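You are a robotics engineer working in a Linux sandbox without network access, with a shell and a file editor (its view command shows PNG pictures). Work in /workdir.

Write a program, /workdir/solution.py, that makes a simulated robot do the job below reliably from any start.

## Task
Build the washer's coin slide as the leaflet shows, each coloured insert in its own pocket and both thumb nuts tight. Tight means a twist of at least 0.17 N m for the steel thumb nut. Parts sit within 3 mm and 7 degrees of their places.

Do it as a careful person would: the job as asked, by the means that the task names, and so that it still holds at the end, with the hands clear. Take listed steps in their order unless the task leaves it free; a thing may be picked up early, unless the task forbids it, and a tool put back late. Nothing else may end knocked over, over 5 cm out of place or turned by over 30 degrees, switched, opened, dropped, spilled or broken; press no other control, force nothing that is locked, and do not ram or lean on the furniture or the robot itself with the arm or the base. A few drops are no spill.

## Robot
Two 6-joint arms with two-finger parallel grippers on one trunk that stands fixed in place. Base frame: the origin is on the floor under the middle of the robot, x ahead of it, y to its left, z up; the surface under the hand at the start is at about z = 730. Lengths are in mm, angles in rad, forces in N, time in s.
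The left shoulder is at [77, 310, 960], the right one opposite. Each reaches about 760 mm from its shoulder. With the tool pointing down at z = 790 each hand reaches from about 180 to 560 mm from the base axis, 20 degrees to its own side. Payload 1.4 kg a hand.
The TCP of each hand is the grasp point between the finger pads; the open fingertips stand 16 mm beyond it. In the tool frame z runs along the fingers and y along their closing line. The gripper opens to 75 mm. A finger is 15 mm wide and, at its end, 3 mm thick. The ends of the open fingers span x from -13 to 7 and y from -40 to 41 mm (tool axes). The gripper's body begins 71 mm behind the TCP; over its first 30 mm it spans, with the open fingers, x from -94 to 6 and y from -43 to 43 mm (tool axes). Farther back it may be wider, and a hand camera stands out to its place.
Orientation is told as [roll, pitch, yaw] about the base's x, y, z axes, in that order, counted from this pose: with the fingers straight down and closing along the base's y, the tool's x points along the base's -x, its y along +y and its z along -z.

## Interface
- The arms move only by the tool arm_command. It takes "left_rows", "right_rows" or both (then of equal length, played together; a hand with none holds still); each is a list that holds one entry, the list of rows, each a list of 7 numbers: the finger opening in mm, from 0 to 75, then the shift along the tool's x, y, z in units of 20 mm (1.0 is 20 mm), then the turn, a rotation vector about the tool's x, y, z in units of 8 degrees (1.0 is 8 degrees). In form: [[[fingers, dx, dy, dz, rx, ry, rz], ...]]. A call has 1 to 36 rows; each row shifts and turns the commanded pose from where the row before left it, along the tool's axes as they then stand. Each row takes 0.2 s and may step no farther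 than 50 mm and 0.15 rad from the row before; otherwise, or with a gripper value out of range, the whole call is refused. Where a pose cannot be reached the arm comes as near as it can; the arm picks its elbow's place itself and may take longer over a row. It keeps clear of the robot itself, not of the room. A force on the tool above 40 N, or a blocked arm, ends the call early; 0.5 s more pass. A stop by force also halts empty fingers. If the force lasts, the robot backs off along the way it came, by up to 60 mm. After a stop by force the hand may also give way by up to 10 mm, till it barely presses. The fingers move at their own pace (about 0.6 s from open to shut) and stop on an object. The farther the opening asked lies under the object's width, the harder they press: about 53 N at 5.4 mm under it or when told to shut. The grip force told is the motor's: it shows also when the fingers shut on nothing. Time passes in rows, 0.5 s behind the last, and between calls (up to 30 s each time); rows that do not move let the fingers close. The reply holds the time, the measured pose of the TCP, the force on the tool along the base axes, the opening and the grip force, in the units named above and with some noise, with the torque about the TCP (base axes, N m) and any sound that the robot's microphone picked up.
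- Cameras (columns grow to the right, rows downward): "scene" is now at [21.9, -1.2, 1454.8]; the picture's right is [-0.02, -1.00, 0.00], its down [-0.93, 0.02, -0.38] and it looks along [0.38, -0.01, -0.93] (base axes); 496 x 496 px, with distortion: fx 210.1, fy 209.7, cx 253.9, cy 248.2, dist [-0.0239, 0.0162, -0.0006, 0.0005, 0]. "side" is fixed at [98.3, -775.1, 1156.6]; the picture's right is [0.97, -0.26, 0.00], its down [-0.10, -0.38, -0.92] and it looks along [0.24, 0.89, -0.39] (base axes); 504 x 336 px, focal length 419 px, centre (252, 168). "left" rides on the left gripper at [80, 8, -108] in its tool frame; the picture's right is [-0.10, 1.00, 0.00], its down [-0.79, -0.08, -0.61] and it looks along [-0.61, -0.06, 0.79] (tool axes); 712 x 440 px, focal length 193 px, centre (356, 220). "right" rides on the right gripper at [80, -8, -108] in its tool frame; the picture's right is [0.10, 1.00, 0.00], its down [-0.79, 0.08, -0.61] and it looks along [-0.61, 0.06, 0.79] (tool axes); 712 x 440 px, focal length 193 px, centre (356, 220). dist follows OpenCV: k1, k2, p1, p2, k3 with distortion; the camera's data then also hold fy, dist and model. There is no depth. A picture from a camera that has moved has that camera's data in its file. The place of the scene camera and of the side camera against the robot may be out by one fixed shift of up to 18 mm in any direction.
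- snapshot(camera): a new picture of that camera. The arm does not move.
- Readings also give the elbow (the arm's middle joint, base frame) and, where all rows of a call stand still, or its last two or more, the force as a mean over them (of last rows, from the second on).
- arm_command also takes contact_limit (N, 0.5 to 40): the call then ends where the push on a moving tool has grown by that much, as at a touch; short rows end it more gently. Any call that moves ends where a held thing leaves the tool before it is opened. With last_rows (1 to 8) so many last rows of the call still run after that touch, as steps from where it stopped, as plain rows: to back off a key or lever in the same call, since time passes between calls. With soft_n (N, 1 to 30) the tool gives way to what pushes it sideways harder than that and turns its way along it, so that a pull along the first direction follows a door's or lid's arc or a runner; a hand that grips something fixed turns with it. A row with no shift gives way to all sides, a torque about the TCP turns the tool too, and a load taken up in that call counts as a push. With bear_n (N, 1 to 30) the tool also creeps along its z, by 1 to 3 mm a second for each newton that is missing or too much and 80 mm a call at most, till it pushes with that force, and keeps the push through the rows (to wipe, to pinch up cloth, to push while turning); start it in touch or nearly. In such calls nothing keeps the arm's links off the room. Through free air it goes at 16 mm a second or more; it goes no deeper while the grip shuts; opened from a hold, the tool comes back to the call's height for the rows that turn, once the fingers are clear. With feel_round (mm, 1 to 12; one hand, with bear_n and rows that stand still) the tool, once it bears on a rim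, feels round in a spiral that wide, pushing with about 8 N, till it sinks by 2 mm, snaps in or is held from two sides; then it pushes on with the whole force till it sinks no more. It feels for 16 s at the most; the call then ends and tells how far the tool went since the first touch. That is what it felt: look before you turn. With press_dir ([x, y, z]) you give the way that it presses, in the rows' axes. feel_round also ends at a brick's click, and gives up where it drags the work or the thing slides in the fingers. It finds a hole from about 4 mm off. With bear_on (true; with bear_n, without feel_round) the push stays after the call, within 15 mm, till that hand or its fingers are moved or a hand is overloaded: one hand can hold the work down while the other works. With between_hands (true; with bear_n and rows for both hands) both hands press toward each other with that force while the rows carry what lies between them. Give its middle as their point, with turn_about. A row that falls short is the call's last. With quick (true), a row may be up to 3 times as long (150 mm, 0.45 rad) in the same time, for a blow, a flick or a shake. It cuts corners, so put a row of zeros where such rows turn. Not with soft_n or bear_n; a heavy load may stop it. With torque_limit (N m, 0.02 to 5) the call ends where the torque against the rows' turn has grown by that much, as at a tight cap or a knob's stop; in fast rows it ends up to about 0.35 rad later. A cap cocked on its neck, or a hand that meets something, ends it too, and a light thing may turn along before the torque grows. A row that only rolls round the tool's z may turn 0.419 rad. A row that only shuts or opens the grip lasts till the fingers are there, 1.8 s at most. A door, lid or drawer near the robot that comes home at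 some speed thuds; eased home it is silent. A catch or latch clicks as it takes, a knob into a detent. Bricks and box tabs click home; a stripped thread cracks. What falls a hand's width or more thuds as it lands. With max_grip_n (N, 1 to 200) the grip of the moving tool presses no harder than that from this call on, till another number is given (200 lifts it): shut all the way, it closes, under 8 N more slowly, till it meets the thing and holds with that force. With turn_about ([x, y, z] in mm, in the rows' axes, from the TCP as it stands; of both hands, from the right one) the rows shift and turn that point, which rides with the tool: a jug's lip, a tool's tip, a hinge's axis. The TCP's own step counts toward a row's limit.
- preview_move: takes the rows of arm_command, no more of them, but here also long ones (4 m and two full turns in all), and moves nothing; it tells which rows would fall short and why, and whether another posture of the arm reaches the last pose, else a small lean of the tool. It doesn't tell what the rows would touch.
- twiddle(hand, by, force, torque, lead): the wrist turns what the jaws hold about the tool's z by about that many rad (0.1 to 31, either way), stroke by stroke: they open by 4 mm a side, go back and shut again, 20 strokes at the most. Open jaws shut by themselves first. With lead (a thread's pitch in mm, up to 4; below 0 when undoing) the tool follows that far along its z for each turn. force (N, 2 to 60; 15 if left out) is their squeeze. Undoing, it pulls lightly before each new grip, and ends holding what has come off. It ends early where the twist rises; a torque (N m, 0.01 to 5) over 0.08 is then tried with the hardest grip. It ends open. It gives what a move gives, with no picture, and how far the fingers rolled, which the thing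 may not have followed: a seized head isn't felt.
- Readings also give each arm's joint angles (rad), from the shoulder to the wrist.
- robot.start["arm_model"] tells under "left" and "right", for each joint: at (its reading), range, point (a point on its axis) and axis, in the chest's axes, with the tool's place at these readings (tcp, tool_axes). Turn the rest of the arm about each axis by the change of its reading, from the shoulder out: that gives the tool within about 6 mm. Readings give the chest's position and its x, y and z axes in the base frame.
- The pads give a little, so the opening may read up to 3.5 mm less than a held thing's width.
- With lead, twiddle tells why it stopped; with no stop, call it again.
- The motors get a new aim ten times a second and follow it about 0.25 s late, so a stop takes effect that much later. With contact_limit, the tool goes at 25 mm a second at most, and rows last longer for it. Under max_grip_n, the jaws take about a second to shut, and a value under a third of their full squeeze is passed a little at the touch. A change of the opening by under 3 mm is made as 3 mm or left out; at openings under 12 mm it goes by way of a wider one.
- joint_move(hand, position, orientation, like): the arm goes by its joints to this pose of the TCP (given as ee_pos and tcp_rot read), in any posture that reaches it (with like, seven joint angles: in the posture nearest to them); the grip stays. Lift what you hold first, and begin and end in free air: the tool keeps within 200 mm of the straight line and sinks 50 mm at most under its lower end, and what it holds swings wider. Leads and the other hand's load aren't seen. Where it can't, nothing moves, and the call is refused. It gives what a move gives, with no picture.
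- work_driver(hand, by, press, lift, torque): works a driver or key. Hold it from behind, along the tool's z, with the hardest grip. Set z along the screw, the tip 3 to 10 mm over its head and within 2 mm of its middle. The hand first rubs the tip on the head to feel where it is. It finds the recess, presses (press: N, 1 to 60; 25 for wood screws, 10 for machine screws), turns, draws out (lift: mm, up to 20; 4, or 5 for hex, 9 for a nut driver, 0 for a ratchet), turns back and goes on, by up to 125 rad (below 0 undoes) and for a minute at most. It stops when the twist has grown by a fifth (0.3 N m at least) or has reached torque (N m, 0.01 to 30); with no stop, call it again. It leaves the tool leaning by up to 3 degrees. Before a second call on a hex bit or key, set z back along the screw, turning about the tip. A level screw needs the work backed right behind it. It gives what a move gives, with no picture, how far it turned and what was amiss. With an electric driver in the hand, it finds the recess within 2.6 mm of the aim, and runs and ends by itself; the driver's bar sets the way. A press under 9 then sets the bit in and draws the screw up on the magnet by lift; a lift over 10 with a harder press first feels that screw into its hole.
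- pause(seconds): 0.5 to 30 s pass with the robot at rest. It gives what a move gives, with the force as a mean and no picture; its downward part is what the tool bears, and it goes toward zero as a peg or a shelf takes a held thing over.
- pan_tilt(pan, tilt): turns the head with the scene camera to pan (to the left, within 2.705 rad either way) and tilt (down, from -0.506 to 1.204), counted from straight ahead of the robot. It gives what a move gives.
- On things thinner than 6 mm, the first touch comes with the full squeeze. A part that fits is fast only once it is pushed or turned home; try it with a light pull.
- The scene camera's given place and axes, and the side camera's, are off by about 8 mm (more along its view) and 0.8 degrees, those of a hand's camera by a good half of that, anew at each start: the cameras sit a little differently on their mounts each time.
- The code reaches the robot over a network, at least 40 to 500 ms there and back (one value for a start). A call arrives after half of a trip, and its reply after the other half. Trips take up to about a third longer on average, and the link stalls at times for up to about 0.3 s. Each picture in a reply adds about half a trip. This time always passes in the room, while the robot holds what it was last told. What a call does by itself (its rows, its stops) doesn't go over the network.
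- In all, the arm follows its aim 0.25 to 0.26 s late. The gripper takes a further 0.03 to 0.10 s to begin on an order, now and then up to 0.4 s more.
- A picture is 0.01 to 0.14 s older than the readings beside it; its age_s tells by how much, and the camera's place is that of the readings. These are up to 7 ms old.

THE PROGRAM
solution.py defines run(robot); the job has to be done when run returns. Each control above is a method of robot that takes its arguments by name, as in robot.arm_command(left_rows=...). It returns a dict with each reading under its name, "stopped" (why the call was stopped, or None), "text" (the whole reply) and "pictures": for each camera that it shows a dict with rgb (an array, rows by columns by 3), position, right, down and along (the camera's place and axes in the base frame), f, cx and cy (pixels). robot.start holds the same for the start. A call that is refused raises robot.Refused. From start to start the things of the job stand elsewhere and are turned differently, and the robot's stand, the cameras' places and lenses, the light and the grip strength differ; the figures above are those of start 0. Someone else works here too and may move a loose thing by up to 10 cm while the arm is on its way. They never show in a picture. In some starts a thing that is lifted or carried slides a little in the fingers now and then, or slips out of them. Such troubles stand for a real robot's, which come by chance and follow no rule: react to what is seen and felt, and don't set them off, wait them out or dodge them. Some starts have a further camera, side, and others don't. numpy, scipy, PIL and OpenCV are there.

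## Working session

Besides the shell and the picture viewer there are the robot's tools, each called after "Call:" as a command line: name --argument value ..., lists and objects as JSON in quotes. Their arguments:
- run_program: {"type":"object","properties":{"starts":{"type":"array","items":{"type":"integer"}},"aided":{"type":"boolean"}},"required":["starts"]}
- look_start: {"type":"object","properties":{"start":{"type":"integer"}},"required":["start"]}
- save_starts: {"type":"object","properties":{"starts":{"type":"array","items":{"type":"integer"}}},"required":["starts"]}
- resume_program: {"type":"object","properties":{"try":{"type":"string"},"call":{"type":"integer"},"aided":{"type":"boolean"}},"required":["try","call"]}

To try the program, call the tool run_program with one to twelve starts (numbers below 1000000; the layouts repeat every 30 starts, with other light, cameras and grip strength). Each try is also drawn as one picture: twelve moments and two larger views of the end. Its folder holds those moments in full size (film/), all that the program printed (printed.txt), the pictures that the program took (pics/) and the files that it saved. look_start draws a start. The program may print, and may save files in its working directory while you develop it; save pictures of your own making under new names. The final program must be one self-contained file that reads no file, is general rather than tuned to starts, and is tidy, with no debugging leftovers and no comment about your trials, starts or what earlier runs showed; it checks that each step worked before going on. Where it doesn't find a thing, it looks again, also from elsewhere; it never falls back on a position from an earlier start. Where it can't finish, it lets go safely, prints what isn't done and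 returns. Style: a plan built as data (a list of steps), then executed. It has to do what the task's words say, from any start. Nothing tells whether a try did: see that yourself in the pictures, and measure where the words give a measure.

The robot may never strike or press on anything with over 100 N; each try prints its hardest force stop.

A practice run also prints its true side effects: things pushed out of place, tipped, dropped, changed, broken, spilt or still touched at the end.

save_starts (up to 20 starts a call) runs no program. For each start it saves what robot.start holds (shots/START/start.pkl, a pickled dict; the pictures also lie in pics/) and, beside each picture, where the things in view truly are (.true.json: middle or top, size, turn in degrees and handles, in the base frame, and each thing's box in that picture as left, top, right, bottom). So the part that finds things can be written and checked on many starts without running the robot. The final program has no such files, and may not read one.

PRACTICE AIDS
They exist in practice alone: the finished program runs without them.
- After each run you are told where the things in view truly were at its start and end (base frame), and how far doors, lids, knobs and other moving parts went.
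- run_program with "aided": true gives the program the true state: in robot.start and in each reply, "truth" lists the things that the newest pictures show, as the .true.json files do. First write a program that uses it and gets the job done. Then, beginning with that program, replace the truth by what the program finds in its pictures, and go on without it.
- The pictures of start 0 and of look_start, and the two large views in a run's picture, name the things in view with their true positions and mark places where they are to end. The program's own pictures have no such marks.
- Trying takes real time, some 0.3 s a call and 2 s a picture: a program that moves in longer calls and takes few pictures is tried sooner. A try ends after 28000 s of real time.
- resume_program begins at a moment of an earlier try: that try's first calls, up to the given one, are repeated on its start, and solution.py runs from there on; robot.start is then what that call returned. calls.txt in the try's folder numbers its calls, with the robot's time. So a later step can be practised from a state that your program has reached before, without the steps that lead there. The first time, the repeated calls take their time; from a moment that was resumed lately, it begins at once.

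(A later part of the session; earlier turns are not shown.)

```bash
cd /workdir && cat src/j_work.py src/k_steps.py src/l_run.py
```

```text
# ---------------------------------------------------------------- handling parts

LIGHT_GRIP, GRIP, FIRM_GRIP = 12, 35, 60
GLIMPSED, RECOGNISED = 0.17, 0.23
PROBES = 0.9 * np.array([[0, 0], [0, 0], [0, 0], [1, 0], [-1, 0], [0, 1], [0, -1], [2, 0], [-2, 0]])


def between_pads(kind, T, grasp, tool):
    """The pose that a part at T takes as the fingers close on it."""
    normal = facing(kind, grasp[:3, 1])[0]
    pivot = apply(T, kind.middle - normal * ((kind.middle - grasp[:3, 3]) @ normal))
    shift = tool[:3, 1] * ((tool[:3, 3] - pivot) @ tool[:3, 1])
    return nudged(T, np.r_[shift, np.cross(T[:3, :3] @ normal, tool[:3, 1])], pivot)


def surroundings(point, reach):
    x, y = point[:2]
    return max(x - reach, TABLE[0] - 5), x + reach, y - reach, y + reach


class Handler(Bench):
    """Picks parts up and puts them down, with the hand's camera watching each stage."""

    def look(self, arm):
        picture = arm.snapshot()
        self.localise(arm, picture)
        arm.model.trust(picture)
        return picture

    def closeup(self, part, pictures, colour_weight=0.0, terrain=BARE):
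        """Colour counts for little here, as the gripper's shadow falls on the part."""
        return Closeup(part.kind, pictures, part.middle(), 14, self.bodies(part), terrain, self.seats(part.kind), colour_weight)

    def inspect(self, part):
        """Looks at a part from near by and from several sides; tells whether it is there."""
        point, kind = part.middle(), part.kind
        points = point + np.array([[x, y, 4] for x, y in circle(0, 0, 0.6 * kind.radius, 4)])
        pictures = self.survey(self.arm_for(point), points, [], 3, 20 + 0.8 * kind.radius + max(point[2], 10))
        closeup = self.closeup(part, pictures, 0.15, self.terrain(part))
        found = max(closeup.rest(part.T), closeup.rest(closeup.home_in(part.T, 2.0)), closeup.search(), key=lambda p: p.fit)
        found = closeup.either_way(found)
        note("inspect", kind.name, part.fit, found.fit, found.middle() - part.middle(), part.T[2, :3], found.T[2, :3], pictures, found)
        if found.fit < RECOGNISED:
            self.phantoms.append((kind, point))
            return False
        part.T, part.doubt, part.fit = found.T, found.doubt, found.fit
        part.certain = part.inspected = True
        return True

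    def refit(self, part, pictures, spread):
        """Brings a resting part's pose in line with new pictures."""
        sliding = doubts(np.eye(3), [1, 1, 0.3], np.array([0.2, 0.2, 0.7]) / part.kind.radius)
        found = self.closeup(part, pictures).track(part.T, part.doubt + spread ** 2 * sliding, part.doubt + 12 * sliding)
        note("refit", part.kind.name, found.fit, found.middle() - part.middle(), pictures, found)
        if found.fit > GLIMPSED:
            part.T, part.doubt = found.T, found.doubt
        return found.fit

    def reach_for(self, move):
        """Brings the open fingers down beside a part; gives the height from which they came."""
        arm, part, gap = move.arm, move.part, move.gaps[0]
        self.use(arm)
        arm.recommand()
        arm.opening = min(move.width + 2 * gap, FULL_OPENING)
        terrain, tool = self.terrain(), part.T @ move.grasp
        rise = max(terrain.depth(tool[None], gripper_points(round(arm.opening), arm.hand), 2)[0], 0) + 7
        arm.travel(pose((rise + 8) * UP) @ tool, terrain, 7)
        if self.refit(part, [self.look(arm)], 1.5) < GLIMPSED / (1 + part.inspected):
            raise Mishap("the %s is not there" % part.kind.name)
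        note("over", arm.miss(pose((rise + 8) * UP) @ part.T @ move.grasp, TIP * UP))
        tolerances = np.r_[1.3 + np.abs(tool[:2, 1]) * (gap - NARROW_GAP) / 4, 2.5, 0.03, 0.03, 0.03]
        arm.line(pose(rise * UP) @ part.T @ move.grasp)
        arm.settle(pose(rise * UP) @ part.T @ move.grasp, TIP * UP, tolerances, 3)
        arm.line(pose(UP) @ part.T @ move.grasp, 6.0)
        tolerances[2] = 1.3
        for _ in range(4):
            self.refit(part, [self.look(arm)], 0.7)
            note("at", arm.miss(part.T @ move.grasp, TIP * UP))
            if np.abs(arm.miss(part.T @ move.grasp, TIP * UP) / tolerances).max() < 1.3:
                break
            arm.settle(part.T @ move.grasp, TIP * UP, tolerances, 2)
        if np.abs(arm.miss(part.T @ move.grasp, TIP * UP) / tolerances).max() > 3.5:
            raise Mishap("the fingers did not get down beside the " + part.kind.name)
        return rise

    def pick(self, move):
        arm, part, kind = move.arm, move.part, move.part.kind
        rise = self.reach_for(move)
        arm.grip(0, max_grip_n=FIRM_GRIP if kind.weight else GRIP)
        note("width", arm.width, move.width, arm.reply[arm.hand + "_grip_force"])
        if not facing(kind, move.grasp[:3, 1])[1] - 3.5 < arm.width < move.width + 2:
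            raise Mishap("the fingers missed the " + kind.name)
        part.resting, part.origin, arm.held = False, part.T, part
        part.in_view = inv(arm.tool() @ arm.model.mount) @ between_pads(kind, part.T, move.grasp, arm.tool())
        picture = self.look(arm)
        part.T = between_pads(kind, part.T, move.grasp, arm.tool())
        level = np.array([UP, arm.tool()[:3, 1], np.cross(UP, arm.tool()[:3, 1])]).T
        found = self.closeup(part, [picture]).align(part.T, doubts(level, [0.3, 0.4, 1.2], [0.006, 0.02, 0.006]))
        note("closed", found.fit, (found.middle() - part.middle()) @ level, twist_between(found.T, part.T, part.middle())[3:] @ level, [picture], found)
        part.in_view = inv(picture.pose) @ found.T
        arm.load = kind.weight, apply(arm.carried(), [kind.balance, 0, 6])
        goal = pose((rise + 12) * UP) @ arm.tool()
        arm.line(goal, 9.0, False)
        note("lifted", arm.miss(goal, TIP * UP))
        if arm.miss(goal, TIP * UP)[2] > rise + 8:
            arm.held, part.resting = None, True
            raise Mishap("the %s is stuck" % kind.name)

    def check_hold(self, move):
        """Looks where the hand is, and whether the held part has slid in the fingers."""
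        arm, part = move.arm, move.part
        picture = self.look(arm)
        part.T, axes = picture.pose @ part.in_view, arm.tool()[:3, :3]
        found = self.closeup(part, [picture]).track(part.T, doubts(axes, [0.15, 0.1, 0.15], [0.002, 0.004, 0.002]),
                                                    doubts(axes, [3, 0.3, 3], [0.006, 0.12, 0.006]))
        note("hold", found.fit, [picture], found)
        if apart(found, part.T) > 0.8:
            note("SLID", twist_between(found.T, part.T, part.middle()))
            part.T, part.in_view = found.T, inv(picture.pose) @ found.T
        slide = twist_between(arm.carried() @ move.grasp, HOME, TIP * UP)
        if move.square and (np.linalg.norm(slide[:3]) > 8 or np.linalg.norm(slide[3:]) > 14 * DEG):
            raise Mishap("the %s slid too far in the fingers" % part.kind.name)

    def lower(self, move, seat, entry):
        """Carries the held part over its seat, which it meets entry mm before it is home, and feels it in."""
        arm, kind = move.arm, move.part.kind
        depth = move.target[2, 3] - seat[2, 3]
        lowest = kind.middle + seat[2, :3] * (apply(seat, kind.points)[:, 2].min() - apply(seat, kind.middle)[2])
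        across, offset = (seat @ move.grasp)[:3, 1] * [1, 1, 0], np.zeros(3)

        def aim(height):
            return pose(offset + height * UP) @ seat @ inv(arm.carried()), apply(arm.carried(), lowest)

        arm.travel(aim(entry + 25)[0], self.terrain(), 7 + kind.radius / 8)
        self.check_hold(move)
        note("arrive", arm.miss(*aim(entry + 25)))
        arm.line(aim(entry + 6)[0], 6.0)
        tolerances = np.r_[0.5, 0.5, 1.5, 0.02, 0.02, min(0.02, 0.8 / kind.radius)]
        tolerances *= 1 if entry else np.array([6, 6, 1, 1.5, 1.5, 4])
        for ahead, aside in PROBES:
            offset = ahead * np.cross(UP, across) + aside * across
            for _ in range(5):
                self.check_hold(move)
                note("hover", arm.miss(*aim(entry + 4)))
                if np.abs(arm.miss(*aim(entry + 4)) / tolerances).max() < 1.3:
                    break
                arm.settle(*aim(entry + 4), tolerances, 3)
            arm.nudge(*aim(max(entry - 7, depth - 1.5)), tolerances, False)
            self.check_hold(move)
            note("down", arm.miss(*aim(entry)))
            if arm.miss(*aim(entry))[2] > (min(3, entry - depth - 1) if entry else -1.5):
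                break
            arm.nudge(*aim(entry + 4), tolerances, False)
        else:
            raise Mishap("the %s did not go in" % kind.name)
        if entry - 7 > depth or kind.weight:
            arm.load = NO_LOAD
            arm.line(aim(depth - 1)[0], 5.0, False)
            self.check_hold(move)
            note("seated", arm.miss(*aim(depth)))

    def let_go(self, arm, opening):
        """Opens the fingers and lifts them clear."""
        arm.held, arm.load = None, NO_LOAD
        arm.grip(min(opening, FULL_OPENING))
        rise = max(self.terrain().depth(arm.tool()[None], arm.points(), 1)[0], 5) + 15
        arm.line(pose(rise * UP) @ arm.tool(), 8.0, False)

    def put(self, move, step=None):
        arm, part, middle = move.arm, move.part, move.part.kind.middle
        seat = move.target
        if move.final:
            seat = pose((apply(step.goal(self.parts), middle) - apply(seat, middle)) * UP) @ seat
        self.lower(move, seat, step.entry if move.final else 0)
        part.resting, part.T, part.doubt = True, seat, doubts(np.eye(3), [1, 1, 1.5], [0.02] * 3)
        self.let_go(arm, move.width + 2 * move.gaps[1])
        part.fit = self.refit(part, [self.look(arm)], 1.0)
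        turned_over = part.kind.lookalikes and part.origin[2, :3] @ seat[2, :3] < 0.8
        part.certain = part.fit > 0.25 and is_at(part, seat) and not turned_over
        note("placed", twist_between(part.T, seat, part.middle()))

    def free_hand(self, arm):
        """Sets down what the hand still holds, and opens it."""
        if arm.held:
            arm.grip(0)
        try:
            if arm.held and arm.width > 2:
                move = plan_rest(arm, self.terrain())
                note("REST", move.cost, move.target[:3, 3])
                if np.isfinite(move.cost):
                    return self.put(move)
                arm.line(pose(self.terrain().depth(arm.tool()[None], arm.points())[0] * UP) @ arm.tool(), 6.0, False)
        except Mishap:
            pass
        if arm.held:
            arm.held.T = arm.tool() @ arm.carried()
        self.let_go(arm, max(arm.opening, arm.width + 2 * NARROW_GAP))

    def find_again(self, part):
        """Looks for a part where it was last, and then all around there."""
        if not (part.resting and self.inspect(part)):
            self.parts.remove(part)
            self.search_region(surroundings(part.middle(), 115 + part.kind.radius))


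# ---------------------------------------------------------------- screwing a nut down

FRICTION_TORQUE = 0.14


class Screwing:
    """Turns a nut down its stud stroke by stroke: first with a light grip, and near its seat firmly and slowly."""

    def __init__(self, handler, nut):
        arms = sorted(handler.arms, key=lambda arm: arm is not handler.active)
        self.handler, self.nut, self.axis, self.bias = handler, nut, nut.middle(), np.zeros(3)
        self.arm, self.grasp, self.angle = plan_strokes(nut, arms, handler.terrain(nut))
        note("STROKES", self.arm.hand, self.angle / DEG, self.grasp[2, :3])
        self.unseen = 0

    def gap(self):
        return self.nut.T[2, 3] - NUT_SEAT

    def sight(self):
        """Sees how far down its stud the nut is."""
        nut, picture = self.nut, self.handler.look(self.arm)
        closeup, doubt = self.handler.closeup(nut, [picture]), doubts(np.eye(3), [0.3, 0.3, 1], [0.01] * 3)
        found = max((closeup.align(pose([*self.axis[:2], z]), doubt, 1.2) for z in np.arange(NUT_SEAT, STUD_TOP, 1.2)),
                    key=lambda p: p.fit)
        note("nut", found.fit, found.T[:3, 3] - [*nut.T[:2, 3], 52], [picture], found)
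        self.unseen = 0 if found.fit > 0.2 else self.unseen + 1
        if self.unseen > 2:
            raise Mishap("the nut is not on its stud")
        if not self.unseen:
            nut.T = pose([*self.axis[:2], found.T[2, 3]])

    def approach(self):
        arm = self.arm
        self.handler.use(arm)
        arm.recommand()
        arm.opening = NUT_OPENING
        arm.travel(pose(25 * UP) @ self.nut.T @ self.grasp, self.handler.terrain(), 7)
        self.sight()
        arm.line(self.nut.T @ self.grasp)

    def turn(self, start, angle, pace, **options):
        """Turns the nut from a pose of the tool; tells whether it went all the way."""
        sunk = min(NUT_PITCH * angle / (2 * math.pi), self.gap())
        end = nudged(start, np.r_[-max(sunk, 0) * UP, -angle * UP], self.axis)
        done = self.arm.swing(end, self.axis, -angle, pace, **options)
        self.nut.T = pose(-sunk * done * UP) @ self.nut.T
        note("stroke", done, self.arm.reply[self.arm.hand + "_grip_force"], self.arm.width, self.twist(), self.arm.miss(end, TIP * UP))
        if self.arm.width < 15:
            raise Mishap("the nut is not between the fingers")
        return done

    def stroke(self, force, pace, **options):
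        """Grips the nut, turns it and comes back open; tells whether it turned freely."""
        arm = self.arm
        arm.settle(self.nut.T @ self.grasp, TIP * UP, np.array([3, 3, 3, 0.06, 0.06, 0.2]), 2)
        start = self.nut.T @ self.grasp
        free = self.turn(start, self.angle, pace, grip=0, max_grip_n=force, **options) and self.twist() < FRICTION_TORQUE
        if not free:
            arm.grip(NUT_OPENING)
        turned = wrap(-twist_between(arm.tool(), start, self.axis)[5] - self.angle / 2) + self.angle / 2
        arm.swing(pose(self.bias) @ self.nut.T @ self.grasp, self.axis, turned, 46.0, grip=NUT_OPENING)
        miss = arm.miss(self.nut.T @ self.grasp, TIP * UP)
        note("back", miss)
        self.bias = np.clip(self.bias + 0.5 * miss[:3], -8, 8)
        return free

    def twist(self):
        return self.arm.reply[self.arm.hand + "_ft_torque"][2]

    def pull_tight(self, torque):
        """Winds the wrist up against the nut, a few degrees at a time; tells whether the nut took the torque."""
        arm, turned = self.arm, 0.0
        arm.settle(self.nut.T @ self.grasp, TIP * UP, np.array([1.5, 1.5, 1.5, 0.04, 0.04, 0.2]), 3)
        arm.grip(0, max_grip_n=FIRM_GRIP)
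        start = arm.tool()
        for angle in np.minimum(np.arange(4, 16), 9) * DEG:
            self.turn(arm.tool(), angle, 5.0)
            turned = -twist_between(arm.tool(), start, self.axis)[5]
            tight = self.twist() > torque + FRICTION_TORQUE
            if tight or turned + 2 * angle > self.angle:
                break
        arm.follow([arm.q], 8.0)
        arm.swing(self.nut.T @ self.grasp, self.axis, turned, 20.0, grip=NUT_OPENING)
        return tight

    def tighten(self, torque):
        self.approach()
        for count in range(int(14 * 2 * math.pi / self.angle)):
            if self.gap() > 0.7:
                free = self.stroke(LIGHT_GRIP, 46.0)
            else:
                free = self.stroke(FIRM_GRIP, 20.0, torque_limit=torque)
            if not free or count % 3 == 2:
                self.sight()
            if not free and self.gap() < 1.5 and self.pull_tight(torque):
                return self.handler.let_go(self.arm, NUT_OPENING)
        raise Mishap("the nut did not come tight")


# ---------------------------------------------------------------- carrying out steps

class Builder(Handler):
    """Brings each part to its place, by as many moves as it takes."""

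    def choose(self, step):
        """The loose part for a step: one that is there already, else the one that is easiest to take."""
        for bounds in (SCATTER, NEAR_TABLE, SCATTER, None):
            parts = [part for part in self.loose() if part.kind is step.kind]
            if parts:
                return max(parts, key=lambda p: 2 * step.holds(p, self.parts) + abs(p.T[2, 2]) + p.fit)
            if bounds:
                self.search_region(bounds)
        raise Unfinished("no loose %s is to be seen" % step.kind.name)

    def next_move(self, part, step):
        """A move of the part toward its place or, if there is none, of a loose part that is in the way."""
        goals = step.goals(self.parts)
        move = plan_move(part, goals, self.arms, self.terrain(part))
        if np.isfinite(move.cost):
            return move

        def distance(point):
            return min(np.linalg.norm(point - apply(T, part.kind.middle)) for T in (part.T, goals[0][0]))

        def aside(other):
            terrain = self.terrain(other)
            places = [T for T in free_places(other.kind, terrain, 100) if distance(T[:3, 3]) > 110]
            return plan_move(other, [(T, 1 - T[2, 2]) for T in places], self.arms, terrain, False)

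        others = [p for p in self.loose() if p is not part and not p.kind.weight and distance(p.middle()) < 90]
        others.sort(key=lambda p: distance(p.middle()))
        blocking = (p for p in others if np.isfinite(plan_move(part, goals, self.arms, self.terrain(part, p)).cost))
        for move in itertools.chain(map(aside, blocking), [plan_escape(part, self.arms, self.terrain(part))],
                                    map(aside, others)):
            if np.isfinite(move.cost):
                return move
        raise Mishap("there is no way to take the " + part.kind.name)

    def make(self, move, step):
        arm, tool = move.arm, move.part.T @ move.grasp
        note("MOVE", move.part.kind.name, arm.hand, move.part.middle(), move.final, move.square, move.cost, move.width, tool[2, :3], (move.target @ move.grasp)[2, :3])
        self.pick(move)
        if move.square:
            self.put(move, step)
        else:
            self.check_hold(move)
            self.free_hand(arm)

    def carry_out(self, step):
        for _ in range(16):
            part = self.choose(step)
            try:
                if not (part.certain and part.resting):
                    self.find_again(part)
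                elif step.holds(part, self.parts):
                    if step.torque:
                        part.T = pose([*step.place[:2, 3], part.T[2, 3]])
                        Screwing(self, part).tighten(step.torque)
                    part.built_in = step
                    return
                else:
                    move = self.next_move(part, step)
                    part = move.part
                    self.make(move, step)
            except Mishap as mishap:
                note("MISHAP", mishap)
                self.active.failures.append(self.active.tool())
                self.free_hand(self.active)
                self.find_again(part)
        raise Unfinished("the %s would not go to its place" % step.kind.name)

    def review(self, steps):
        """Looks over the parts that the steps built in; those that are not in place count as loose again."""
        parts = [part for part in self.parts if part.built_in in steps]
        points = np.array([part.middle() + 8 * UP for part in parts])
        pictures = self.survey(self.arm_for(points.mean(0)), points, [], 3, 120)
        for part in parts:
            part.doubt = doubts(np.eye(3), [0.5] * 3, [0.01] * 3)
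            part.certain = self.refit(part, pictures, 0.5) > GLIMPSED
        for part in parts:
            if not (part.certain and part.built_in.holds(part, self.parts)):
                part.built_in, part.certain = None, False

    def complete(self, steps):
        for _ in range(3):
            for step in self.undone(steps):
                self.carry_out(step)
            self.review(steps)
            if not self.undone(steps):
                return
        for step in self.undone(steps):
            self.carry_out(step)

    def stand_clear(self):
        if self.active:
            if self.active.held or not self.active.opening:
                self.free_hand(self.active)
            self.park(self.active)


# ---------------------------------------------------------------- the job, as the leaflet shows it

class Step:
    """A part and its place, in the work frame or on a part built in before.

    It meets its seat when it is entry mm above it, and may be let go of up to drop mm above.
    With a torque (N m), it is then screwed down."""

    def __init__(self, kind, place, entry, drop, turn=UPRIGHT, on=None, torque=0.0):
        self.kind, self.entry, self.drop, self.on, self.torque = kind, entry, drop, on, torque
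        self.place = pose(place, turn)

    def goal(self, parts):
        for part in parts:
            if part.built_in and part.kind is self.on:
                return levelled(part.kind, part.T) @ self.place
        return self.place

    def goals(self, parts):
        """Poses at which the part may be let go of, each with its cost."""
        return [(pose(height * UP) @ spun_level(self.kind, self.goal(parts)), height / 8)
                for height in np.linspace(0, self.drop, 4 if self.drop else 1)]

    def seats(self, parts):
        """Poses at which the part counts as placed; a nut may be anywhere along its thread."""
        return [pose(-depth * UP) @ self.goal(parts) for depth in ((0, 3, 6) if self.torque else (0,))]

    def holds(self, part, parts):
        return any(is_at(part, seat) for seat in self.seats(parts))


POCKET_FLOOR = 3.0
POCKETS = [(7, 19, BLACK), (53, 19, YELLOW), (7, 0, BLUE), (53, 0, GREEN), (7, -19, YELLOW), (53, -19, BLACK)]
INNER_STEPS = [*(Step(ROLLER, (x, y, FLOOR_Z), 25, 15) for x, y in PINS),
               Step(CARRIER, (0, -56.5, FLOOR_Z), 18, 5.5, rz(-QUARTER)),
               Step(RATCHET, (-41, 0, POCKET_FLOOR), 10, 4, on=CARRIER),
               *(Step(SPRING, (x, 69 + 21.5, FLOOR_Z + 7.5), 13, 3, ON_FACE) for x in (19.1, -19.1)),
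               *(Step(kind, (x, y, POCKET_FLOOR), 10, 4, on=CARRIER) for x, y, kind in POCKETS)]
OUTER_STEPS = [Step(COVER, (0, 26, PILLAR_TOP), 17, 0, rz(-QUARTER)),
               *(Step(NUT, (x, y, STUD_TOP - 5.5), 5.5, 0, torque=0.17) for x, y in STUDS),
               Step(PLATE, (-13.1, 0, 10), 16, 6, on=COVER)]
PLAN = INNER_STEPS + OUTER_STEPS


def run(robot):
    builder = Builder(robot, PLAN)
    try:
        builder.explore()
        builder.complete(INNER_STEPS)
        builder.complete(OUTER_STEPS)
    except (Unfinished, robot.Refused) as trouble:
        print("Stopped:", trouble)
    finally:
        builder.stand_clear()
    undone = [step.kind.name for step in builder.undone(PLAN)]
    print("Not done: " + ", ".join(undone) if undone else "The coin slide is built and both nuts are tight.")
```

```bash
cd /workdir && cat src/b_shape.py src/c_parts.py src/x_dev.py ed.py lib.py
```

```text
# ---------------------------------------------------------------- shapes and their edges

FACES = 12


def rectangle(x0, x1, y0, y1):
    return np.array([[x0, y0], [x1, y0], [x1, y1], [x0, y1]], float)


def circle(x, y, radius, count):
    a = (np.arange(count) + 0.5) * 2 * math.pi / count
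    return np.c_[x + radius * np.cos(a), y + radius * np.sin(a)]


def raised(outline, z):
    return np.c_[outline, np.full(len(outline), z)]


class Shape:
    """A rigid thing made of convex solids, with points sampled along the edges that a camera sees.

    A row of edges holds: point, tangent, length of edge per point, sharpness, two face normals.
    An edge with no sharpness stands for a texture, which has a direction but no exact place."""

    def __init__(self, spacing):
        self.spacing = spacing
        self.solids = []
        self.edges = np.zeros((0, 14))
        self.posts = np.zeros((0, 6))

    def steps(self, length, least=1):
        count = max(least, int(length / self.spacing + 0.77))
        return (np.arange(count)[:, None] + 0.5) / count

    def line(self, a, b, normal, other, sharpness=1.0):
        length = np.linalg.norm(b - a)
        t = self.steps(length)
        rest = np.r_[(b - a) / length, length / len(t), sharpness, normal, other]
        self.edges = np.vstack([self.edges, np.c_[a + t * (b - a), np.tile(rest, (len(t), 1))]])

    def solid(self, low, high, edges=("low", "high", "side")):
        """The convex solid between two outlines."""
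        corners, count = np.vstack([low, high]), len(low)
        middle = corners.mean(0)
        cap = np.cross(low[1] - low[0], low[2] - low[1])
        normals = unit(np.vstack([np.cross(np.roll(low, -1, 0) - low, high - low), cap, cap]))
        points = np.vstack([low, low[0], high[0]])
        normals *= np.sign(((points - middle) * normals).sum(1))[:, None]
        planes = np.c_[normals, -(normals * points).sum(1)]
        self.solids.append((planes, corners, middle, np.linalg.norm(corners - middle, axis=1).max()))
        for i, j in zip(range(count), np.roll(range(count), -1)):
            if "low" in edges:
                self.line(low[i], low[j], normals[i], normals[count])
            if "high" in edges:
                self.line(high[i], high[j], normals[i], normals[count + 1])
            if "side" in edges:
                self.line(low[j], high[j], normals[i], normals[j])
        return self

    def box(self, x0, x1, y0, y1, z0, z1, chamfer=0.0, **options):
        """A box, whose foot may be chamfered."""
        outline, c = rectangle(x0, x1, y0, y1), chamfer
        if c:
            self.solid(raised(rectangle(x0 + c, x1 - c, y0 + c, y1 - c), z0), raised(outline, z0 + c),
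                       ("low", "side"))
        return self.solid(raised(outline, z0 + c), raised(outline, z1), **options)

    def rim(self, x0, x1, y0, y1, z):
        """The outline of a pocket or a label in a level face."""
        points = raised(rectangle(x0, x1, y0, y1), z)
        for a, b in zip(points, np.roll(points, -1, 0)):
            self.line(a, b, UP, UP)
        return self

    def ring(self, x, y, radius, z, facing=1.0, outer=False):
        count = len(self.steps(2 * math.pi * radius, 12))
        out, normal = raised(circle(0, 0, 1, count), 0), np.tile(facing * UP, (count, 1))
        sizes = np.tile([2 * math.pi * radius / count, 1], (count, 1))
        rows = np.c_[[x, y, z] + radius * out, np.cross(UP, out), sizes, normal, out if outer else normal]
        self.edges = np.vstack([self.edges, rows])
        return self

    def post(self, x, y, radius, z0, z1):
        """An upright cylinder."""
        outline = circle(x, y, radius, FACES)
        self.solid(raised(outline, z0), raised(outline, z1), ())
        t = self.steps(z1 - z0).ravel()
        rows = [[x, y, z0 + s * (z1 - z0), radius, side, (z1 - z0) / len(t)] for s in t for side in (-1, 1)]
        self.posts = np.vstack([self.posts, rows])
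        return self.ring(x, y, radius, z0, -1, outer=True).ring(x, y, radius, z1, 1, outer=True)

    def skin(self):
        """Points along the edges of all the solids, and across their undersides."""
        points = []
        for _, corners, _, _ in self.solids:
            low, high = np.split(corners, 2)
            for a, b in zip(np.vstack([low, high, low, low[:2]]),
                            np.vstack([np.roll(low, 1, 0), np.roll(high, 1, 0), high, low[len(low) // 2:][:2]])):
                points.append(np.linspace(a, b, int(np.linalg.norm(b - a) / (1.3 * self.spacing)) + 2))
        return np.unique(np.vstack(points).round(2), axis=0)

    def seen_from(self, eye):
        """Point, tangent and length of each bit of edge that the shape shows to the eye."""
        e, p = self.edges, self.posts
        to_eye = unit(eye - e[:, :3])
        e = e[np.maximum((to_eye * e[:, 8:11]).sum(1), (to_eye * e[:, 11:14]).sum(1)) > 0.05]
        away = eye[:2] - p[:, :2]
        ratio = np.minimum(p[:, 3] / (np.hypot(*away.T) + 1e-9), 1)
        a = np.arctan2(away[:, 1], away[:, 0]) + p[:, 4] * np.arccos(ratio)
        flanks = np.c_[p[:, :3] + p[:, 3:4] * np.c_[np.cos(a), np.sin(a), 0 * a],
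                       np.tile(UP, (len(p), 1)), p[:, 5], np.ones(len(p))][ratio < 0.8]
        rows = np.vstack([e[:, :8], flanks])
        return rows[~self.hides(rows[:, :3], eye, -0.25)]

    def hides(self, points, eye, grow):
        """Which of the points lie behind or inside the shape, seen from the eye."""
        hidden = np.zeros(len(points), bool)
        rays = points - eye
        lengths = (rays * rays).sum(1) + 1e-9
        for planes, _, middle, reach in self.solids:
            offset = middle - eye
            along = rays @ offset
            share = np.clip(along / lengths, 0, 1)
            gap = offset @ offset - share * (2 * along - share * lengths)
            near = np.flatnonzero(gap < (reach + 2 * max(grow, 0)) ** 2)
            if len(near):
                a = points[near] @ planes[:, :3].T + planes[:, 3] - grow
                b = planes[:, :3] @ eye + planes[:, 3] - grow
                t = a / np.where(a == b, 1e-9, a - b)
                enter = np.where(a > 0, np.where(b < 0, t, 2), 0).max(1)
                leave = np.where((a <= 0) & (b > 0), t, 1).min(1)
                hidden[near[enter < leave]] = True
        return hidden

    def holds(self, points, grow):
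        """Which of the points (..., 3) lie inside the shape."""
        held = np.zeros(points.shape[:-1], bool)
        for planes, corners, _, _ in self.solids:
            near = points[..., 0] < corners[:, 0].max() + abs(grow)
            held[near] |= (points[near] @ planes[:, :3].T + planes[:, 3]).max(-1) < grow
        return held


# ---------------------------------------------------------------- the parts
# A part's frame has its origin under its middle, and z up as it is built in; round parts have z along their axis.

QUARTER = math.pi / 2


class Kind:
    """A sort of part.

    tint: mean and spread of its redness, blueness and brightness against the board's wood.
    rests: the ways in which it lies, each with the range of headings that look different.
    grips: pairs of faces to hold it by: the axis across them, their block, and points for the pads to aim at.
    flips: half turns that change nothing. lookalikes: turns that change little.
    weight: in N, where it counts, with the x of the point of balance."""

    def __init__(self, name, shape, tint, rests, grips, flips=(), lookalikes=(), weight=(0, 0), is_round=False,
                 middle=None):
        self.name, self.shape, self.tint, self.rests = name, shape, np.reshape(tint, (2, 3)), rests
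        self.grips, (self.weight, self.balance), self.is_round = grips, weight, is_round
        self.points = shape.skin()
        self.middle = (self.points.min(0) + self.points.max(0)) / 2 if middle is None else middle
        self.radius = np.linalg.norm(self.points - self.middle, axis=1).max()
        self.lookalikes = [self.about_middle(turn) for turn in lookalikes]
        spins = np.arange(24 if is_round else 1) * 15 * DEG
        self.symmetries = np.array([self.about_middle(turn @ rz(a)) for turn in (np.eye(3), *flips) for a in spins])

    def about_middle(self, turn):
        return pose(self.middle - turn @ self.middle, turn)

    def likeness(self, tints):
        """From 0 to 1: how well tints (..., 3) agree with the kind's."""
        return 1 / (1 + (((tints - self.tint[0]) / self.tint[1]) ** 2).sum(-1) / 6) ** 2


class Part:
    """One part, where it is, and how sure that is (the covariance of a twist about its middle).

    origin: where it was last taken from. in_view: its pose in the camera's axes while it is held.
    built_in: the step that it has served."""

    def __init__(self, kind, T, doubt=None, fit=0.0):
        self.kind, self.T, self.doubt, self.fit, self.edge_fit = kind, T, doubt, fit, fit
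        self.resting, self.certain, self.inspected = True, False, False
        self.origin, self.in_view, self.built_in = T, None, None

    def body(self):
        return self.kind.shape, self.T

    def middle(self):
        return apply(self.T, self.kind.middle)


def roller_shape():
    return Shape(2.5).post(0, 0, 9, 0, 18).ring(0, 0, 3.7, 18).ring(0, 0, 3.7, 0, -1)


def carrier_shape():
    shape = Shape(3.5).box(-101, 101, -29, 29, 0, 12.8, chamfer=1.5).box(87.8, 101, -23.1, 23.1, 12.8, 33.6)
    shape.rim(-90.8, -77.1, -7, 7, 12.8).rim(-67, -15, -6.64, 6.64, 12.8)
    for x, y in product((7, 53), (-19, 0, 19)):
        shape.rim(x - 13.5, x + 13.5, y - 4.6, y + 4.6, 12.8)
    return shape


def ratchet_shape():
    """Of the teeth's ridges, only the outer two stand out in a picture."""
    shape = Shape(2.5).box(-25.5, 25.5, -6, 6, 0, 18, chamfer=1.5, edges=("low", "side"))
    for side, (x, z) in product((-1, 1), ((25.5, 18), (21, 21))):
        shape.line(np.array([side * x, -6, z]), np.array([side * x, 6, z]), UP, np.array([side, 0, 0]))
    for x in range(-21, 22, 6):
        ends = [np.array([[x - 3, y, 18], [x, y, 21], [x + 3, y, 18]], float) for y in (-6, 6)]
        shape.solid(*ends, ())
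        for end, k in product(ends, (0, 2)):
            shape.line(end[k], end[1], unit([0, end[0, 1], 0]), unit([k - 1, 0, 1]))
    return shape


def insert_shape(slotted):
    shape = Shape(2.0).box(-13, 13, -4, 4, 0, 27, chamfer=1.5)
    return shape.rim(-11.5, 11.5, -2, 2, 27) if slotted else shape


def cover_shape():
    shape = Shape(4.0).box(-71, 71, -50, 50, 0, 6).box(-39, 12.8, -8, 8, 6, 26).rim(-35.1, 8.9, -3.05, 3.05, 26)
    return shape.ring(26, 40, 3.75, 6).ring(26, -40, 3.75, 6)


def nut_shape():
    shape = Shape(2.5).post(0, 0, 7, 0, 5.6).post(0, 0, 12.3, 5.6, 16.3).ring(0, 0, 2.6, 16.3).ring(0, 0, 2.6, 0, -1)
    for rib in raised(circle(0, 0, 12.3, 10), 0):
        shape.line(rib + 5.6 * UP, rib + 16.3 * UP, unit(rib), unit(rib), 0)
    return shape


def along(axis, *places):
    return [place * np.eye(3)[axis] for place in places]


UPRIGHT, ON_FACE, ON_SIDE, ON_HEAD = np.eye(3), rx(QUARTER), ry(QUARTER), rx(math.pi)
HALF_TURN = [rz(math.pi)]
QUARTER_TURNS = [ry(k * QUARTER) for k in (1, 2, 3)]
INSERT_BLOCK, PLATE_BLOCK = (-13, 13, -4, 4, 1.5, 27), (-21.5, 21.5, -2.5, 2.5, 0, 42)

ROLLER = Kind("guide roller", roller_shape(), [-0.15, 0.25, 0.0, 0.06, 0.08, 0.2], [(UPRIGHT, 0), (ON_SIDE, math.pi)],
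              [(1, (-3.5, 3.5, -9, 9, 0, 18), along(2, 9, 12)), (2, (-7, 7, -7, 7, 0, 18), along(2, 9))],
              flips=[ON_HEAD], is_round=True)
CARRIER = Kind("coin carrier", carrier_shape(), [-0.16, 0.2, -0.3, 0.1, 0.15, 0.5], [(UPRIGHT, 2 * math.pi)],
               [(0, (87.8, 101, -23.1, 23.1, 12.8, 33.6), [(94.4, y, 21) for y in (0, 4, -4)]),
                (1, (-101, 101, -29, 29, 1.5, 12.8), [(x, 0, 6) for x in (10, 14, 6, 18, 2)])],
               lookalikes=HALF_TURN, weight=(1.9, 12))
RATCHET = Kind("ratchet bar", ratchet_shape(), [0.08, -0.45, -0.65, 0.1, 0.18, 0.38],
               [(UPRIGHT, math.pi), (ON_FACE, 2 * math.pi)],
               [(axis, (-25.5, 25.5, -6, 6, 1.5, 18.5), along(2, 11, 15, 7)) for axis in (1, 0)],
               flips=HALF_TURN, lookalikes=[ON_HEAD])
SPRING = Kind("return spring", Shape(2.5).post(0, 0, 7.5, 0, 43), [0.5, 0.14, -0.9, 0.2, 0.15, 0.3], [(ON_SIDE, math.pi)],
              [(1, (-3.5, 3.5, -7.5, 7.5, 0, 43), along(2, 21.5, 26, 32)),
               (2, (-6, 6, -6, 6, 0, 43), [(0, 0, 21.5), (3.5, 0, 21.5)])],
              flips=[ON_HEAD], is_round=True)
YELLOW, BLUE, GREEN, BLACK = (
    Kind(name + " insert", insert_shape(name != "black"), tint, [(UPRIGHT, math.pi), (ON_FACE, QUARTER)],
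         [(0, INSERT_BLOCK, along(2, 19, 14, 23)), (1, INSERT_BLOCK, along(2, 19, 14, 23)),
          (2, (-13, 13, -4, 4, 0, 27), along(2, 13.5))], flips=HALF_TURN, lookalikes=QUARTER_TURNS)
    for name, tint in (("yellow", [0.05, -0.8, -0.4, 0.1, 0.2, 0.35]), ("blue", [-0.33, 0.65, -0.8, 0.15, 0.17, 0.35]),
                       ("green", [-0.6, -0.14, -0.55, 0.15, 0.15, 0.35]),
                       ("black", [-0.06, 0.12, -1.15, 0.11, 0.14, 0.35])))
COVER = Kind("chute cover", cover_shape(), [-0.44, 0.55, -0.1, 0.1, 0.1, 0.3], [(UPRIGHT, 2 * math.pi)],
             [(0, (-39, 12.8, -8, 8, 6, 26), [(-13.1, 0, 16)]), (1, (-39, 12.8, -8, 8, 6, 26), [(-2, 0, 16)])],
             lookalikes=HALF_TURN, weight=(1.3, -2))
NUT = Kind("thumb nut", nut_shape(), [-0.11, 0.18, -0.42, 0.11, 0.18, 0.45],
           [(UPRIGHT, 0), (ON_HEAD, 0), (ON_SIDE, 2 * math.pi), (ry(46.6 * DEG), 2 * math.pi)],
           [(1, (-4.5, 4.5, -12.3, 12.3, 5.6, 16.3), along(2, 11)), (2, (-5, 5, -5, 5, 0, 16.3), along(2, 8.15))],
           lookalikes=[ON_HEAD], is_round=True, middle=11 * UP)
PLATE = Kind("price plate", Shape(2.5).box(*PLATE_BLOCK), [-0.05, 0.14, -0.15, 0.1, 0.12, 0.3],
             [(rz(-math.pi), math.pi), (ON_FACE, QUARTER)], [(axis, PLATE_BLOCK, along(2, 30, 35)) for axis in (0, 1)],
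             lookalikes=QUARTER_TURNS)


import pickle, time
class Spy:
    """dev: wraps the robot and logs calls"""
    def __init__(s,r): s._r=r; s.start=r.start; s.Refused=r.Refused; s.calls=[]; s.truth=r.start.get('truth'); s.arms={}
    def __getattr__(s,n):
        f=getattr(s._r,n)
        def g(**kw):
            t=time.time(); r=f(**kw)
            if isinstance(r,dict):
                s.calls.append((n,kw,{k:v for k,v in r.items() if k not in('pictures','truth')},time.time()-t))
                if r.get('truth'): s.truth=r['truth']
                if r.get('stopped') or any('out of reach' in k for k in r): print('STOP',len(s.calls),n,r.get('stopped'),[(k,v) for k,v in r.items() if 'out of reach' in k])
            return r
        return g
MOVES=[]
_send=Arm.send
def send(self,commands,**o):
    q0=self.q.copy();c0=self.command.copy();r=_send(self,commands,**o)
    MOVES.append(dict(hand=self.hand,q0=q0,c0=c0,cs=np.array(commands),q=self.q.copy(),ok=r,t=self.reply['t'],load=self.load,rd=self.reading.copy()));return r
Arm.send=send
NOTES=[];TILES=[];SPY=[]
def _zoomed(pic,bodies,p,size,n=200):
    T=pic.pose;d=np.array(p,float)-T[:3,3];D=np.linalg.norm(d);d/=D;r=unit(np.cross(d,[0,0,1.]));dn=np.cross(d,r)
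    g=(np.arange(n)-n/2+.5)/n*size;X=T[:3,3]+D*d+g[None,:,None]*r+g[:,None,None]*dn
    im=np.ascontiguousarray(pick(pic.rgb,pic.project(X),cv2.INTER_CUBIC)[...,::-1])
    for k,(s,F) in enumerate(bodies):
        Y=apply(F,Outline(pic,s,F,[b for j,b in enumerate(bodies) if j!=k]).rows[:,:3])-T[:3,3]
        for a,b in np.c_[Y@r,Y@dn]/np.maximum(Y@d,1)[:,None]*D/size*n+n/2-.5:
            if 0<a<n and 0<b<n: cv2.circle(im,(int(a*8),int(b*8)),6,((255,0,255),(0,255,0))[k],-1,cv2.LINE_AA,3)
    return im
def _fmt(x):
    if isinstance(x,np.ndarray) and x.shape==(6,): return '[%.1f %.1f %.1f|%.1f %.1f %.1f]'%(*x[:3],*x[3:]/DEG)
    if isinstance(x,np.ndarray): return '['+' '.join(('%.2f' if np.abs(x).max()<9 else '%.0f')%v for v in x.ravel())+']'
    if isinstance(x,(float,np.floating)): return '%.2f'%x
    return str(x)
def _add(t):
    NOTES.append(t);open('notes.txt','a').write(t+'\n')
def note(*w):
    w=list(w);extra=''
    if isinstance(w[-1],Part):
        part=w.pop();pics=w.pop()
        for p in pics:
            im=_zoomed(p,[part.body(),(FIXTURE,HOME)],part.middle(),part.kind.radius*2.2+30)
            cv2.putText(im,'%d %s'%(p.number,w[0]),(3,13),0,.45,(0,0,0),3);cv2.putText(im,'%d %s'%(p.number,w[0]),(3,13),0,.45,(0,255,255),1)
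            TILES.append((p.number,w[0],cv2.imencode('.jpg',im,[1,92])[1]));extra+=' #%d(%.2f)'%(p.number,getattr(p,'fit',0))
            SEEN.append((w[0],p,part.kind.name,part.T.copy()))
        extra+=_truth(part)
        if pics: TRUTHS[pics[-1].number]=SPY[0].truth
    _add('%d '%len(SPY[0].calls)+' '.join(_fmt(x) for x in w)+extra)
SEEN=[];TRUTHS={}
_NAMES={'yellow coin insert':'yellow insert','black blank insert':'black insert','blue coin insert':'blue insert','green coin insert':'green insert'}
def _frame():
    th=SPY[0].start.get('truth')
    if not th: return None
    p=[t for t in th if t['name']=='price plate'][0];R=rz((p['yaw']+90)*DEG)
    return pose(np.r_[p['centre'][:2],740]-R@[*HOLDER,0],R)
def _truth(part):
    B=_frame()
    if B is None: return ''
    c=[(np.linalg.norm(apply(inv(B),t['centre'])-part.middle()),k,t) for k,t in enumerate(SPY[0].truth) if _NAMES.get(t['name'],t['name'])==part.kind.name]
    if not c: return ''
    t=min(c)[2];return ' T'+'[%.0f %.0f %.1f]'%tuple(apply(inv(B),t['centre'])-part.middle())+' tilt%s'%t['tilt']
def dump(b):
    pics={p.number:p for _,p,_,_ in SEEN};pics.update({p.number:p for p in b.pictures})
    for p in pics.values(): p.__dict__.pop('hues',None);p.thin_edges=None
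    def slim(p):
        d=dict(p.__dict__);d['rgb']=cv2.imencode('.jpg',p.rgb,[1,96,cv2.IMWRITE_JPEG_SAMPLING_FACTOR,cv2.IMWRITE_JPEG_SAMPLING_FACTOR_444])[1];d['free']=cv2.imencode('.png',p.free)[1];return d
    pickle.dump(dict(tiles=TILES,moves=MOVES,models=[a.model.__dict__ for a in b.arms],seen=[(w,p.number,k,T) for w,p,k,T in SEEN],pics={n:slim(p) for n,p in pics.items()},survey=[p.number for p in b.pictures],
        parts=[(p.kind.name,p.T,p.fit,bool(p.built_in)) for p in b.parts],obstacles=[T for _,T in b.obstacles],printed=b.printed,calls=[(n,r) for n,_,r,_ in SPY[0].calls],times=[c[3] for c in SPY[0].calls],truths=TRUTHS),open('log.pkl','wb'))
def sub(f,*pairs):
    p='/workdir/src/'+f;s=open(p).read()
    for a,b in zip(pairs[::2],pairs[1::2]):
        assert s.count(a)==1,(f,s.count(a),a)
        s=s.replace(a,b)
    open(p,'w').write(s)
def between(f,a,b,new):
    """replace from a up to (not including) b; b None = end"""
    p='/workdir/src/'+f;s=open(p).read();assert s.count(a)==1,(f,a);i=s.index(a);j=len(s) if b is None else s.index(b,i+1)
    open(p,'w').write(s[:i]+new+s[j:])
import glob,pickle,json,time,sys,os
for f in sorted(glob.glob('/workdir/src/[a-w]_*.py')): exec(compile(open(f).read(),f,'exec'))
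from vtools import lab,grid,panel
np.set_printoptions(precision=2,suppress=True,linewidth=200)
def truth0(s): return json.load(open(glob.glob(f'/workdir/shots/{s}/pics/*scene*.true.json')[0]))['things']
def true_fixture(th):
    p=[t for t in th if t['name']=='price plate'][0];R=rz((p['yaw']+90)*DEG)
    return pose(np.r_[p['centre'][:2],740]-R@[*HOLDER,0],R)
def zoomed(pic,bodies,p,size,n=400,gain=1.,cols=((255,0,255),(0,255,0),(255,255,0),(0,0,255))):
    T=pic.pose;d=np.array(p,float)-T[:3,3];D=np.linalg.norm(d);d/=D;r=unit(np.cross(d,[0,0,1.]));dn=np.cross(d,r)
    g=(np.arange(n)-n/2+.5)/n*size;X=T[:3,3]+D*d+g[None,:,None]*r+g[:,None,None]*dn
    im=np.ascontiguousarray(np.clip(pick(pic.rgb,pic.project(X),cv2.INTER_CUBIC)[...,::-1]*gain,0,255).astype('u1'))
    for k,(s,F) in enumerate(bodies):
        Y=apply(F,Outline(pic,s,F,[b for j,b in enumerate(bodies) if j!=k]).rows[:,:3])-T[:3,3]
        for a,b in np.c_[Y@r,Y@dn]/np.maximum(Y@d,1)[:,None]*D/size*n+n/2-.5:
            if 0<a<n and 0<b<n: cv2.circle(im,(int(a*8),int(b*8)),8,cols[k%len(cols)],-1,cv2.LINE_AA,3)
    return im
def whole(pic,bodies,s=1.):
    im=np.ascontiguousarray(pic.rgb[...,::-1]).copy();im[pic.free==0]=im[pic.free==0]//2+60;im=cv2.resize(im,None,fx=s,fy=s,interpolation=cv2.INTER_CUBIC)
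    for sh,F in bodies:
        for a,b in (pic.project(apply(F,Outline(pic,sh,F).rows[:,:3]))+.5)*s-.5: cv2.circle(im,(int(a*8),int(b*8)),4,(255,0,255),-1,cv2.LINE_AA,3)
    return im
def load_pics(d):
    out={}
    for h,v in d['pics'].items():
        out[h]=[]
        for x in v: p=Picture.__new__(Picture);p.__dict__.update(x);p.thin_edges=None;out[h].append(p)
    return out
def load_bench(run):
    d=pickle.load(open(f'/workdir/runs/{run}/log.pkl','rb'));b=Bench.__new__(Bench);b.parts=[];b.obstacles=UNEXPLORED;b.active=None;b.pictures=[];b.arms=[]
    for x in d['pics']: p=Picture.__new__(Picture);p.__dict__.update(x);b.pictures.append(p)
    for x in d['models']:
        m=Calibration.__new__(Calibration);m.__dict__.update(x);a=Arm.__new__(Arm);a.model=m;a.hand=m.hand;a.load=NO_LOAD;a.held=None;a.failures=[];a.usual_fit=.6;m.local=HOME;a.q=np.array([.3,0,1.7,1.2,1.5,0]);b.arms.append(a)
    return b
def prep(b):
    for k,p in enumerate(b.pictures):
        p.wood=np.zeros(3);p.__dict__.pop('tints',None);p.number=getattr(p,'number',k)
    pts=spots(BOARD,12,0);pts=pts[~inside(pts,PLINTH,-10)]
    for a in b.arms:
        P=[p for p in b.pictures if p.hand==a.hand]
        if isinstance(a.model.sightings,list):
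            old=a.model.sightings;a.model.sightings={p.number:x for p in P for x in old if x[0] is p.stance}
        w=np.median(np.vstack([p.tints(p.project(pts)[p.shows(p.project(pts))]) for p in P]),0)
        for p in P: p.wood=w
        a.wood=w
    return b
KINDS={'coin carrier':CARRIER,'guide roller':ROLLER,'return spring':SPRING,'ratchet bar':RATCHET,'yellow coin insert':YELLOW,'black blank insert':BLACK,'blue coin insert':BLUE,'green coin insert':GREEN,'chute cover':COVER,'price plate':PLATE}
def true_parts(s):
    th=truth0(s);B=true_fixture(th)
    return [(KINDS[t['name']],apply(inv(B),t['centre']),t['yaw']*DEG-math.atan2(B[1,0],B[0,0]),t['tilt']) for t in th]
def grid(ims,n,f):
    h=max(i.shape[0] for i in ims);w=max(i.shape[1] for i in ims);g=np.zeros((h*((len(ims)+n-1)//n),w*min(n,len(ims)),3),'u1')
    for k,i in enumerate(ims): g[k//n*h:k//n*h+i.shape[0],k%n*w:k%n*w+i.shape[1]]=i
    cv2.imwrite(f,g)
def ready(run):
    """bench with second-pass poses, leaflet; cached"""
    b=prep(load_bench(run));f=f'/workdir/runs/{run}/ready.pkl'
    if os.path.exists(f):
        d=pickle.load(open(f,'rb'))
        for p,T in zip(b.pictures,d['poses']): p.pose=T
        for a,m in zip(b.arms,d['models']): a.model.__dict__.update(m)
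    else:
        for a in b.arms:
            for p in b.pictures:
                if p.hand==a.hand: b.localise(a,p)
        d=dict(poses=[p.pose for p in b.pictures],L=locate_leaflet(b.pictures),models=[a.model.__dict__ for a in b.arms]);pickle.dump(d,open(f,'wb'))
    for p in b.pictures: p.__dict__.pop('hues',None)
    b.obstacles=[(LEAFLET,d['L'])];b.printed=[raised(rectangle(*l[:4]),l[4]) for l in LABELS]+[apply(d['L'],LEAFLET.solids[0][1]),apply(inv(b.arms[0].model.board),DECK.solids[0][1]),raised(rectangle(-600,TABLE[0],-900,900),TABLE_Z)];b.L=d['L'];b.base=pose(sum(a.model.errors[:3] for a in b.arms)*[1/3,1/2,0])@inv(b.arms[0].model.board);b.plan=PLAN;b.phantoms=[]
    return b
RUNS=sorted([os.path.basename(r) for r in glob.glob('/workdir/runs/014_*')+glob.glob('/workdir/runs/017_*')+glob.glob('/workdir/runs/018_*')+glob.glob('/workdir/runs/019_*')],key=lambda r:int(r.split('start')[1]))
def pmap(f,xs):
    from multiprocessing import Pool
    cv2.setNumThreads(1)
    with Pool(2) as P: return P.map(f,xs,1)
BYNAME={k.name:k for k in list(KINDS.values())+[NUT]}
def with_found(run):
    b=ready(run);b.parts=[Part(BYNAME[n],T,None,f) for n,T,f,_ in pickle.load(open(f'/workdir/runs/{run}/found.pkl','rb'))['parts']];return b
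def runof(s): return [r for r in RUNS if r.endswith('start%d'%s)][-1]
RUNS=[r for r in RUNS if r[:3] in('014','017')]
def load_log(run):
    d=pickle.load(open(f'/workdir/runs/{run}/log.pkl','rb'));P={}
    for n,x in d['pics'].items():
        p=Picture.__new__(Picture);p.__dict__.update(x);p.rgb=cv2.imdecode(x['rgb'],-1);p.free=cv2.imdecode(x['free'],-1);P[n]=p
    d['P']=P;return d
WANT=[COVER,CARRIER,PLATE,BLUE,GREEN,SPRING,SPRING,YELLOW,YELLOW,RATCHET,BLACK,BLACK]+[ROLLER]*4+[NUT,NUT]
def synthetic(s):
    """bench from truth with ideal arms"""
    B=true_fixture(truth0(s));b=Bench.__new__(Bench);b.parts=[];b.active=None;b.pictures=[];b.arms=[];b.base=inv(B);b.plan=PLAN;b.phantoms=[]
    b.obstacles=[(LEAFLET,pose([170,0,0]))]
    for h in SIDE:
        a=Arm.__new__(Arm);a.model=Calibration(h,B);a.hand=h;a.load=NO_LOAD;a.held=None;a.failures=[];a.q=np.array([.3,0,1.7,1.2,1.5,0]);b.arms.append(a)
    for k,c,yaw,tl in true_parts(s):
        R=UPRIGHT if tl<45 else ON_HEAD if tl>135 else ON_SIDE if k.is_round else ON_FACE
        if k is SPRING: R=ON_SIDE
        T=pose(c,rz(yaw)@R)@pose(-k.middle);T[2,3]-=clearances(k,T,BARE.supports).min()
        b.parts.append(Part(k,T,None,.5))
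    return b
```

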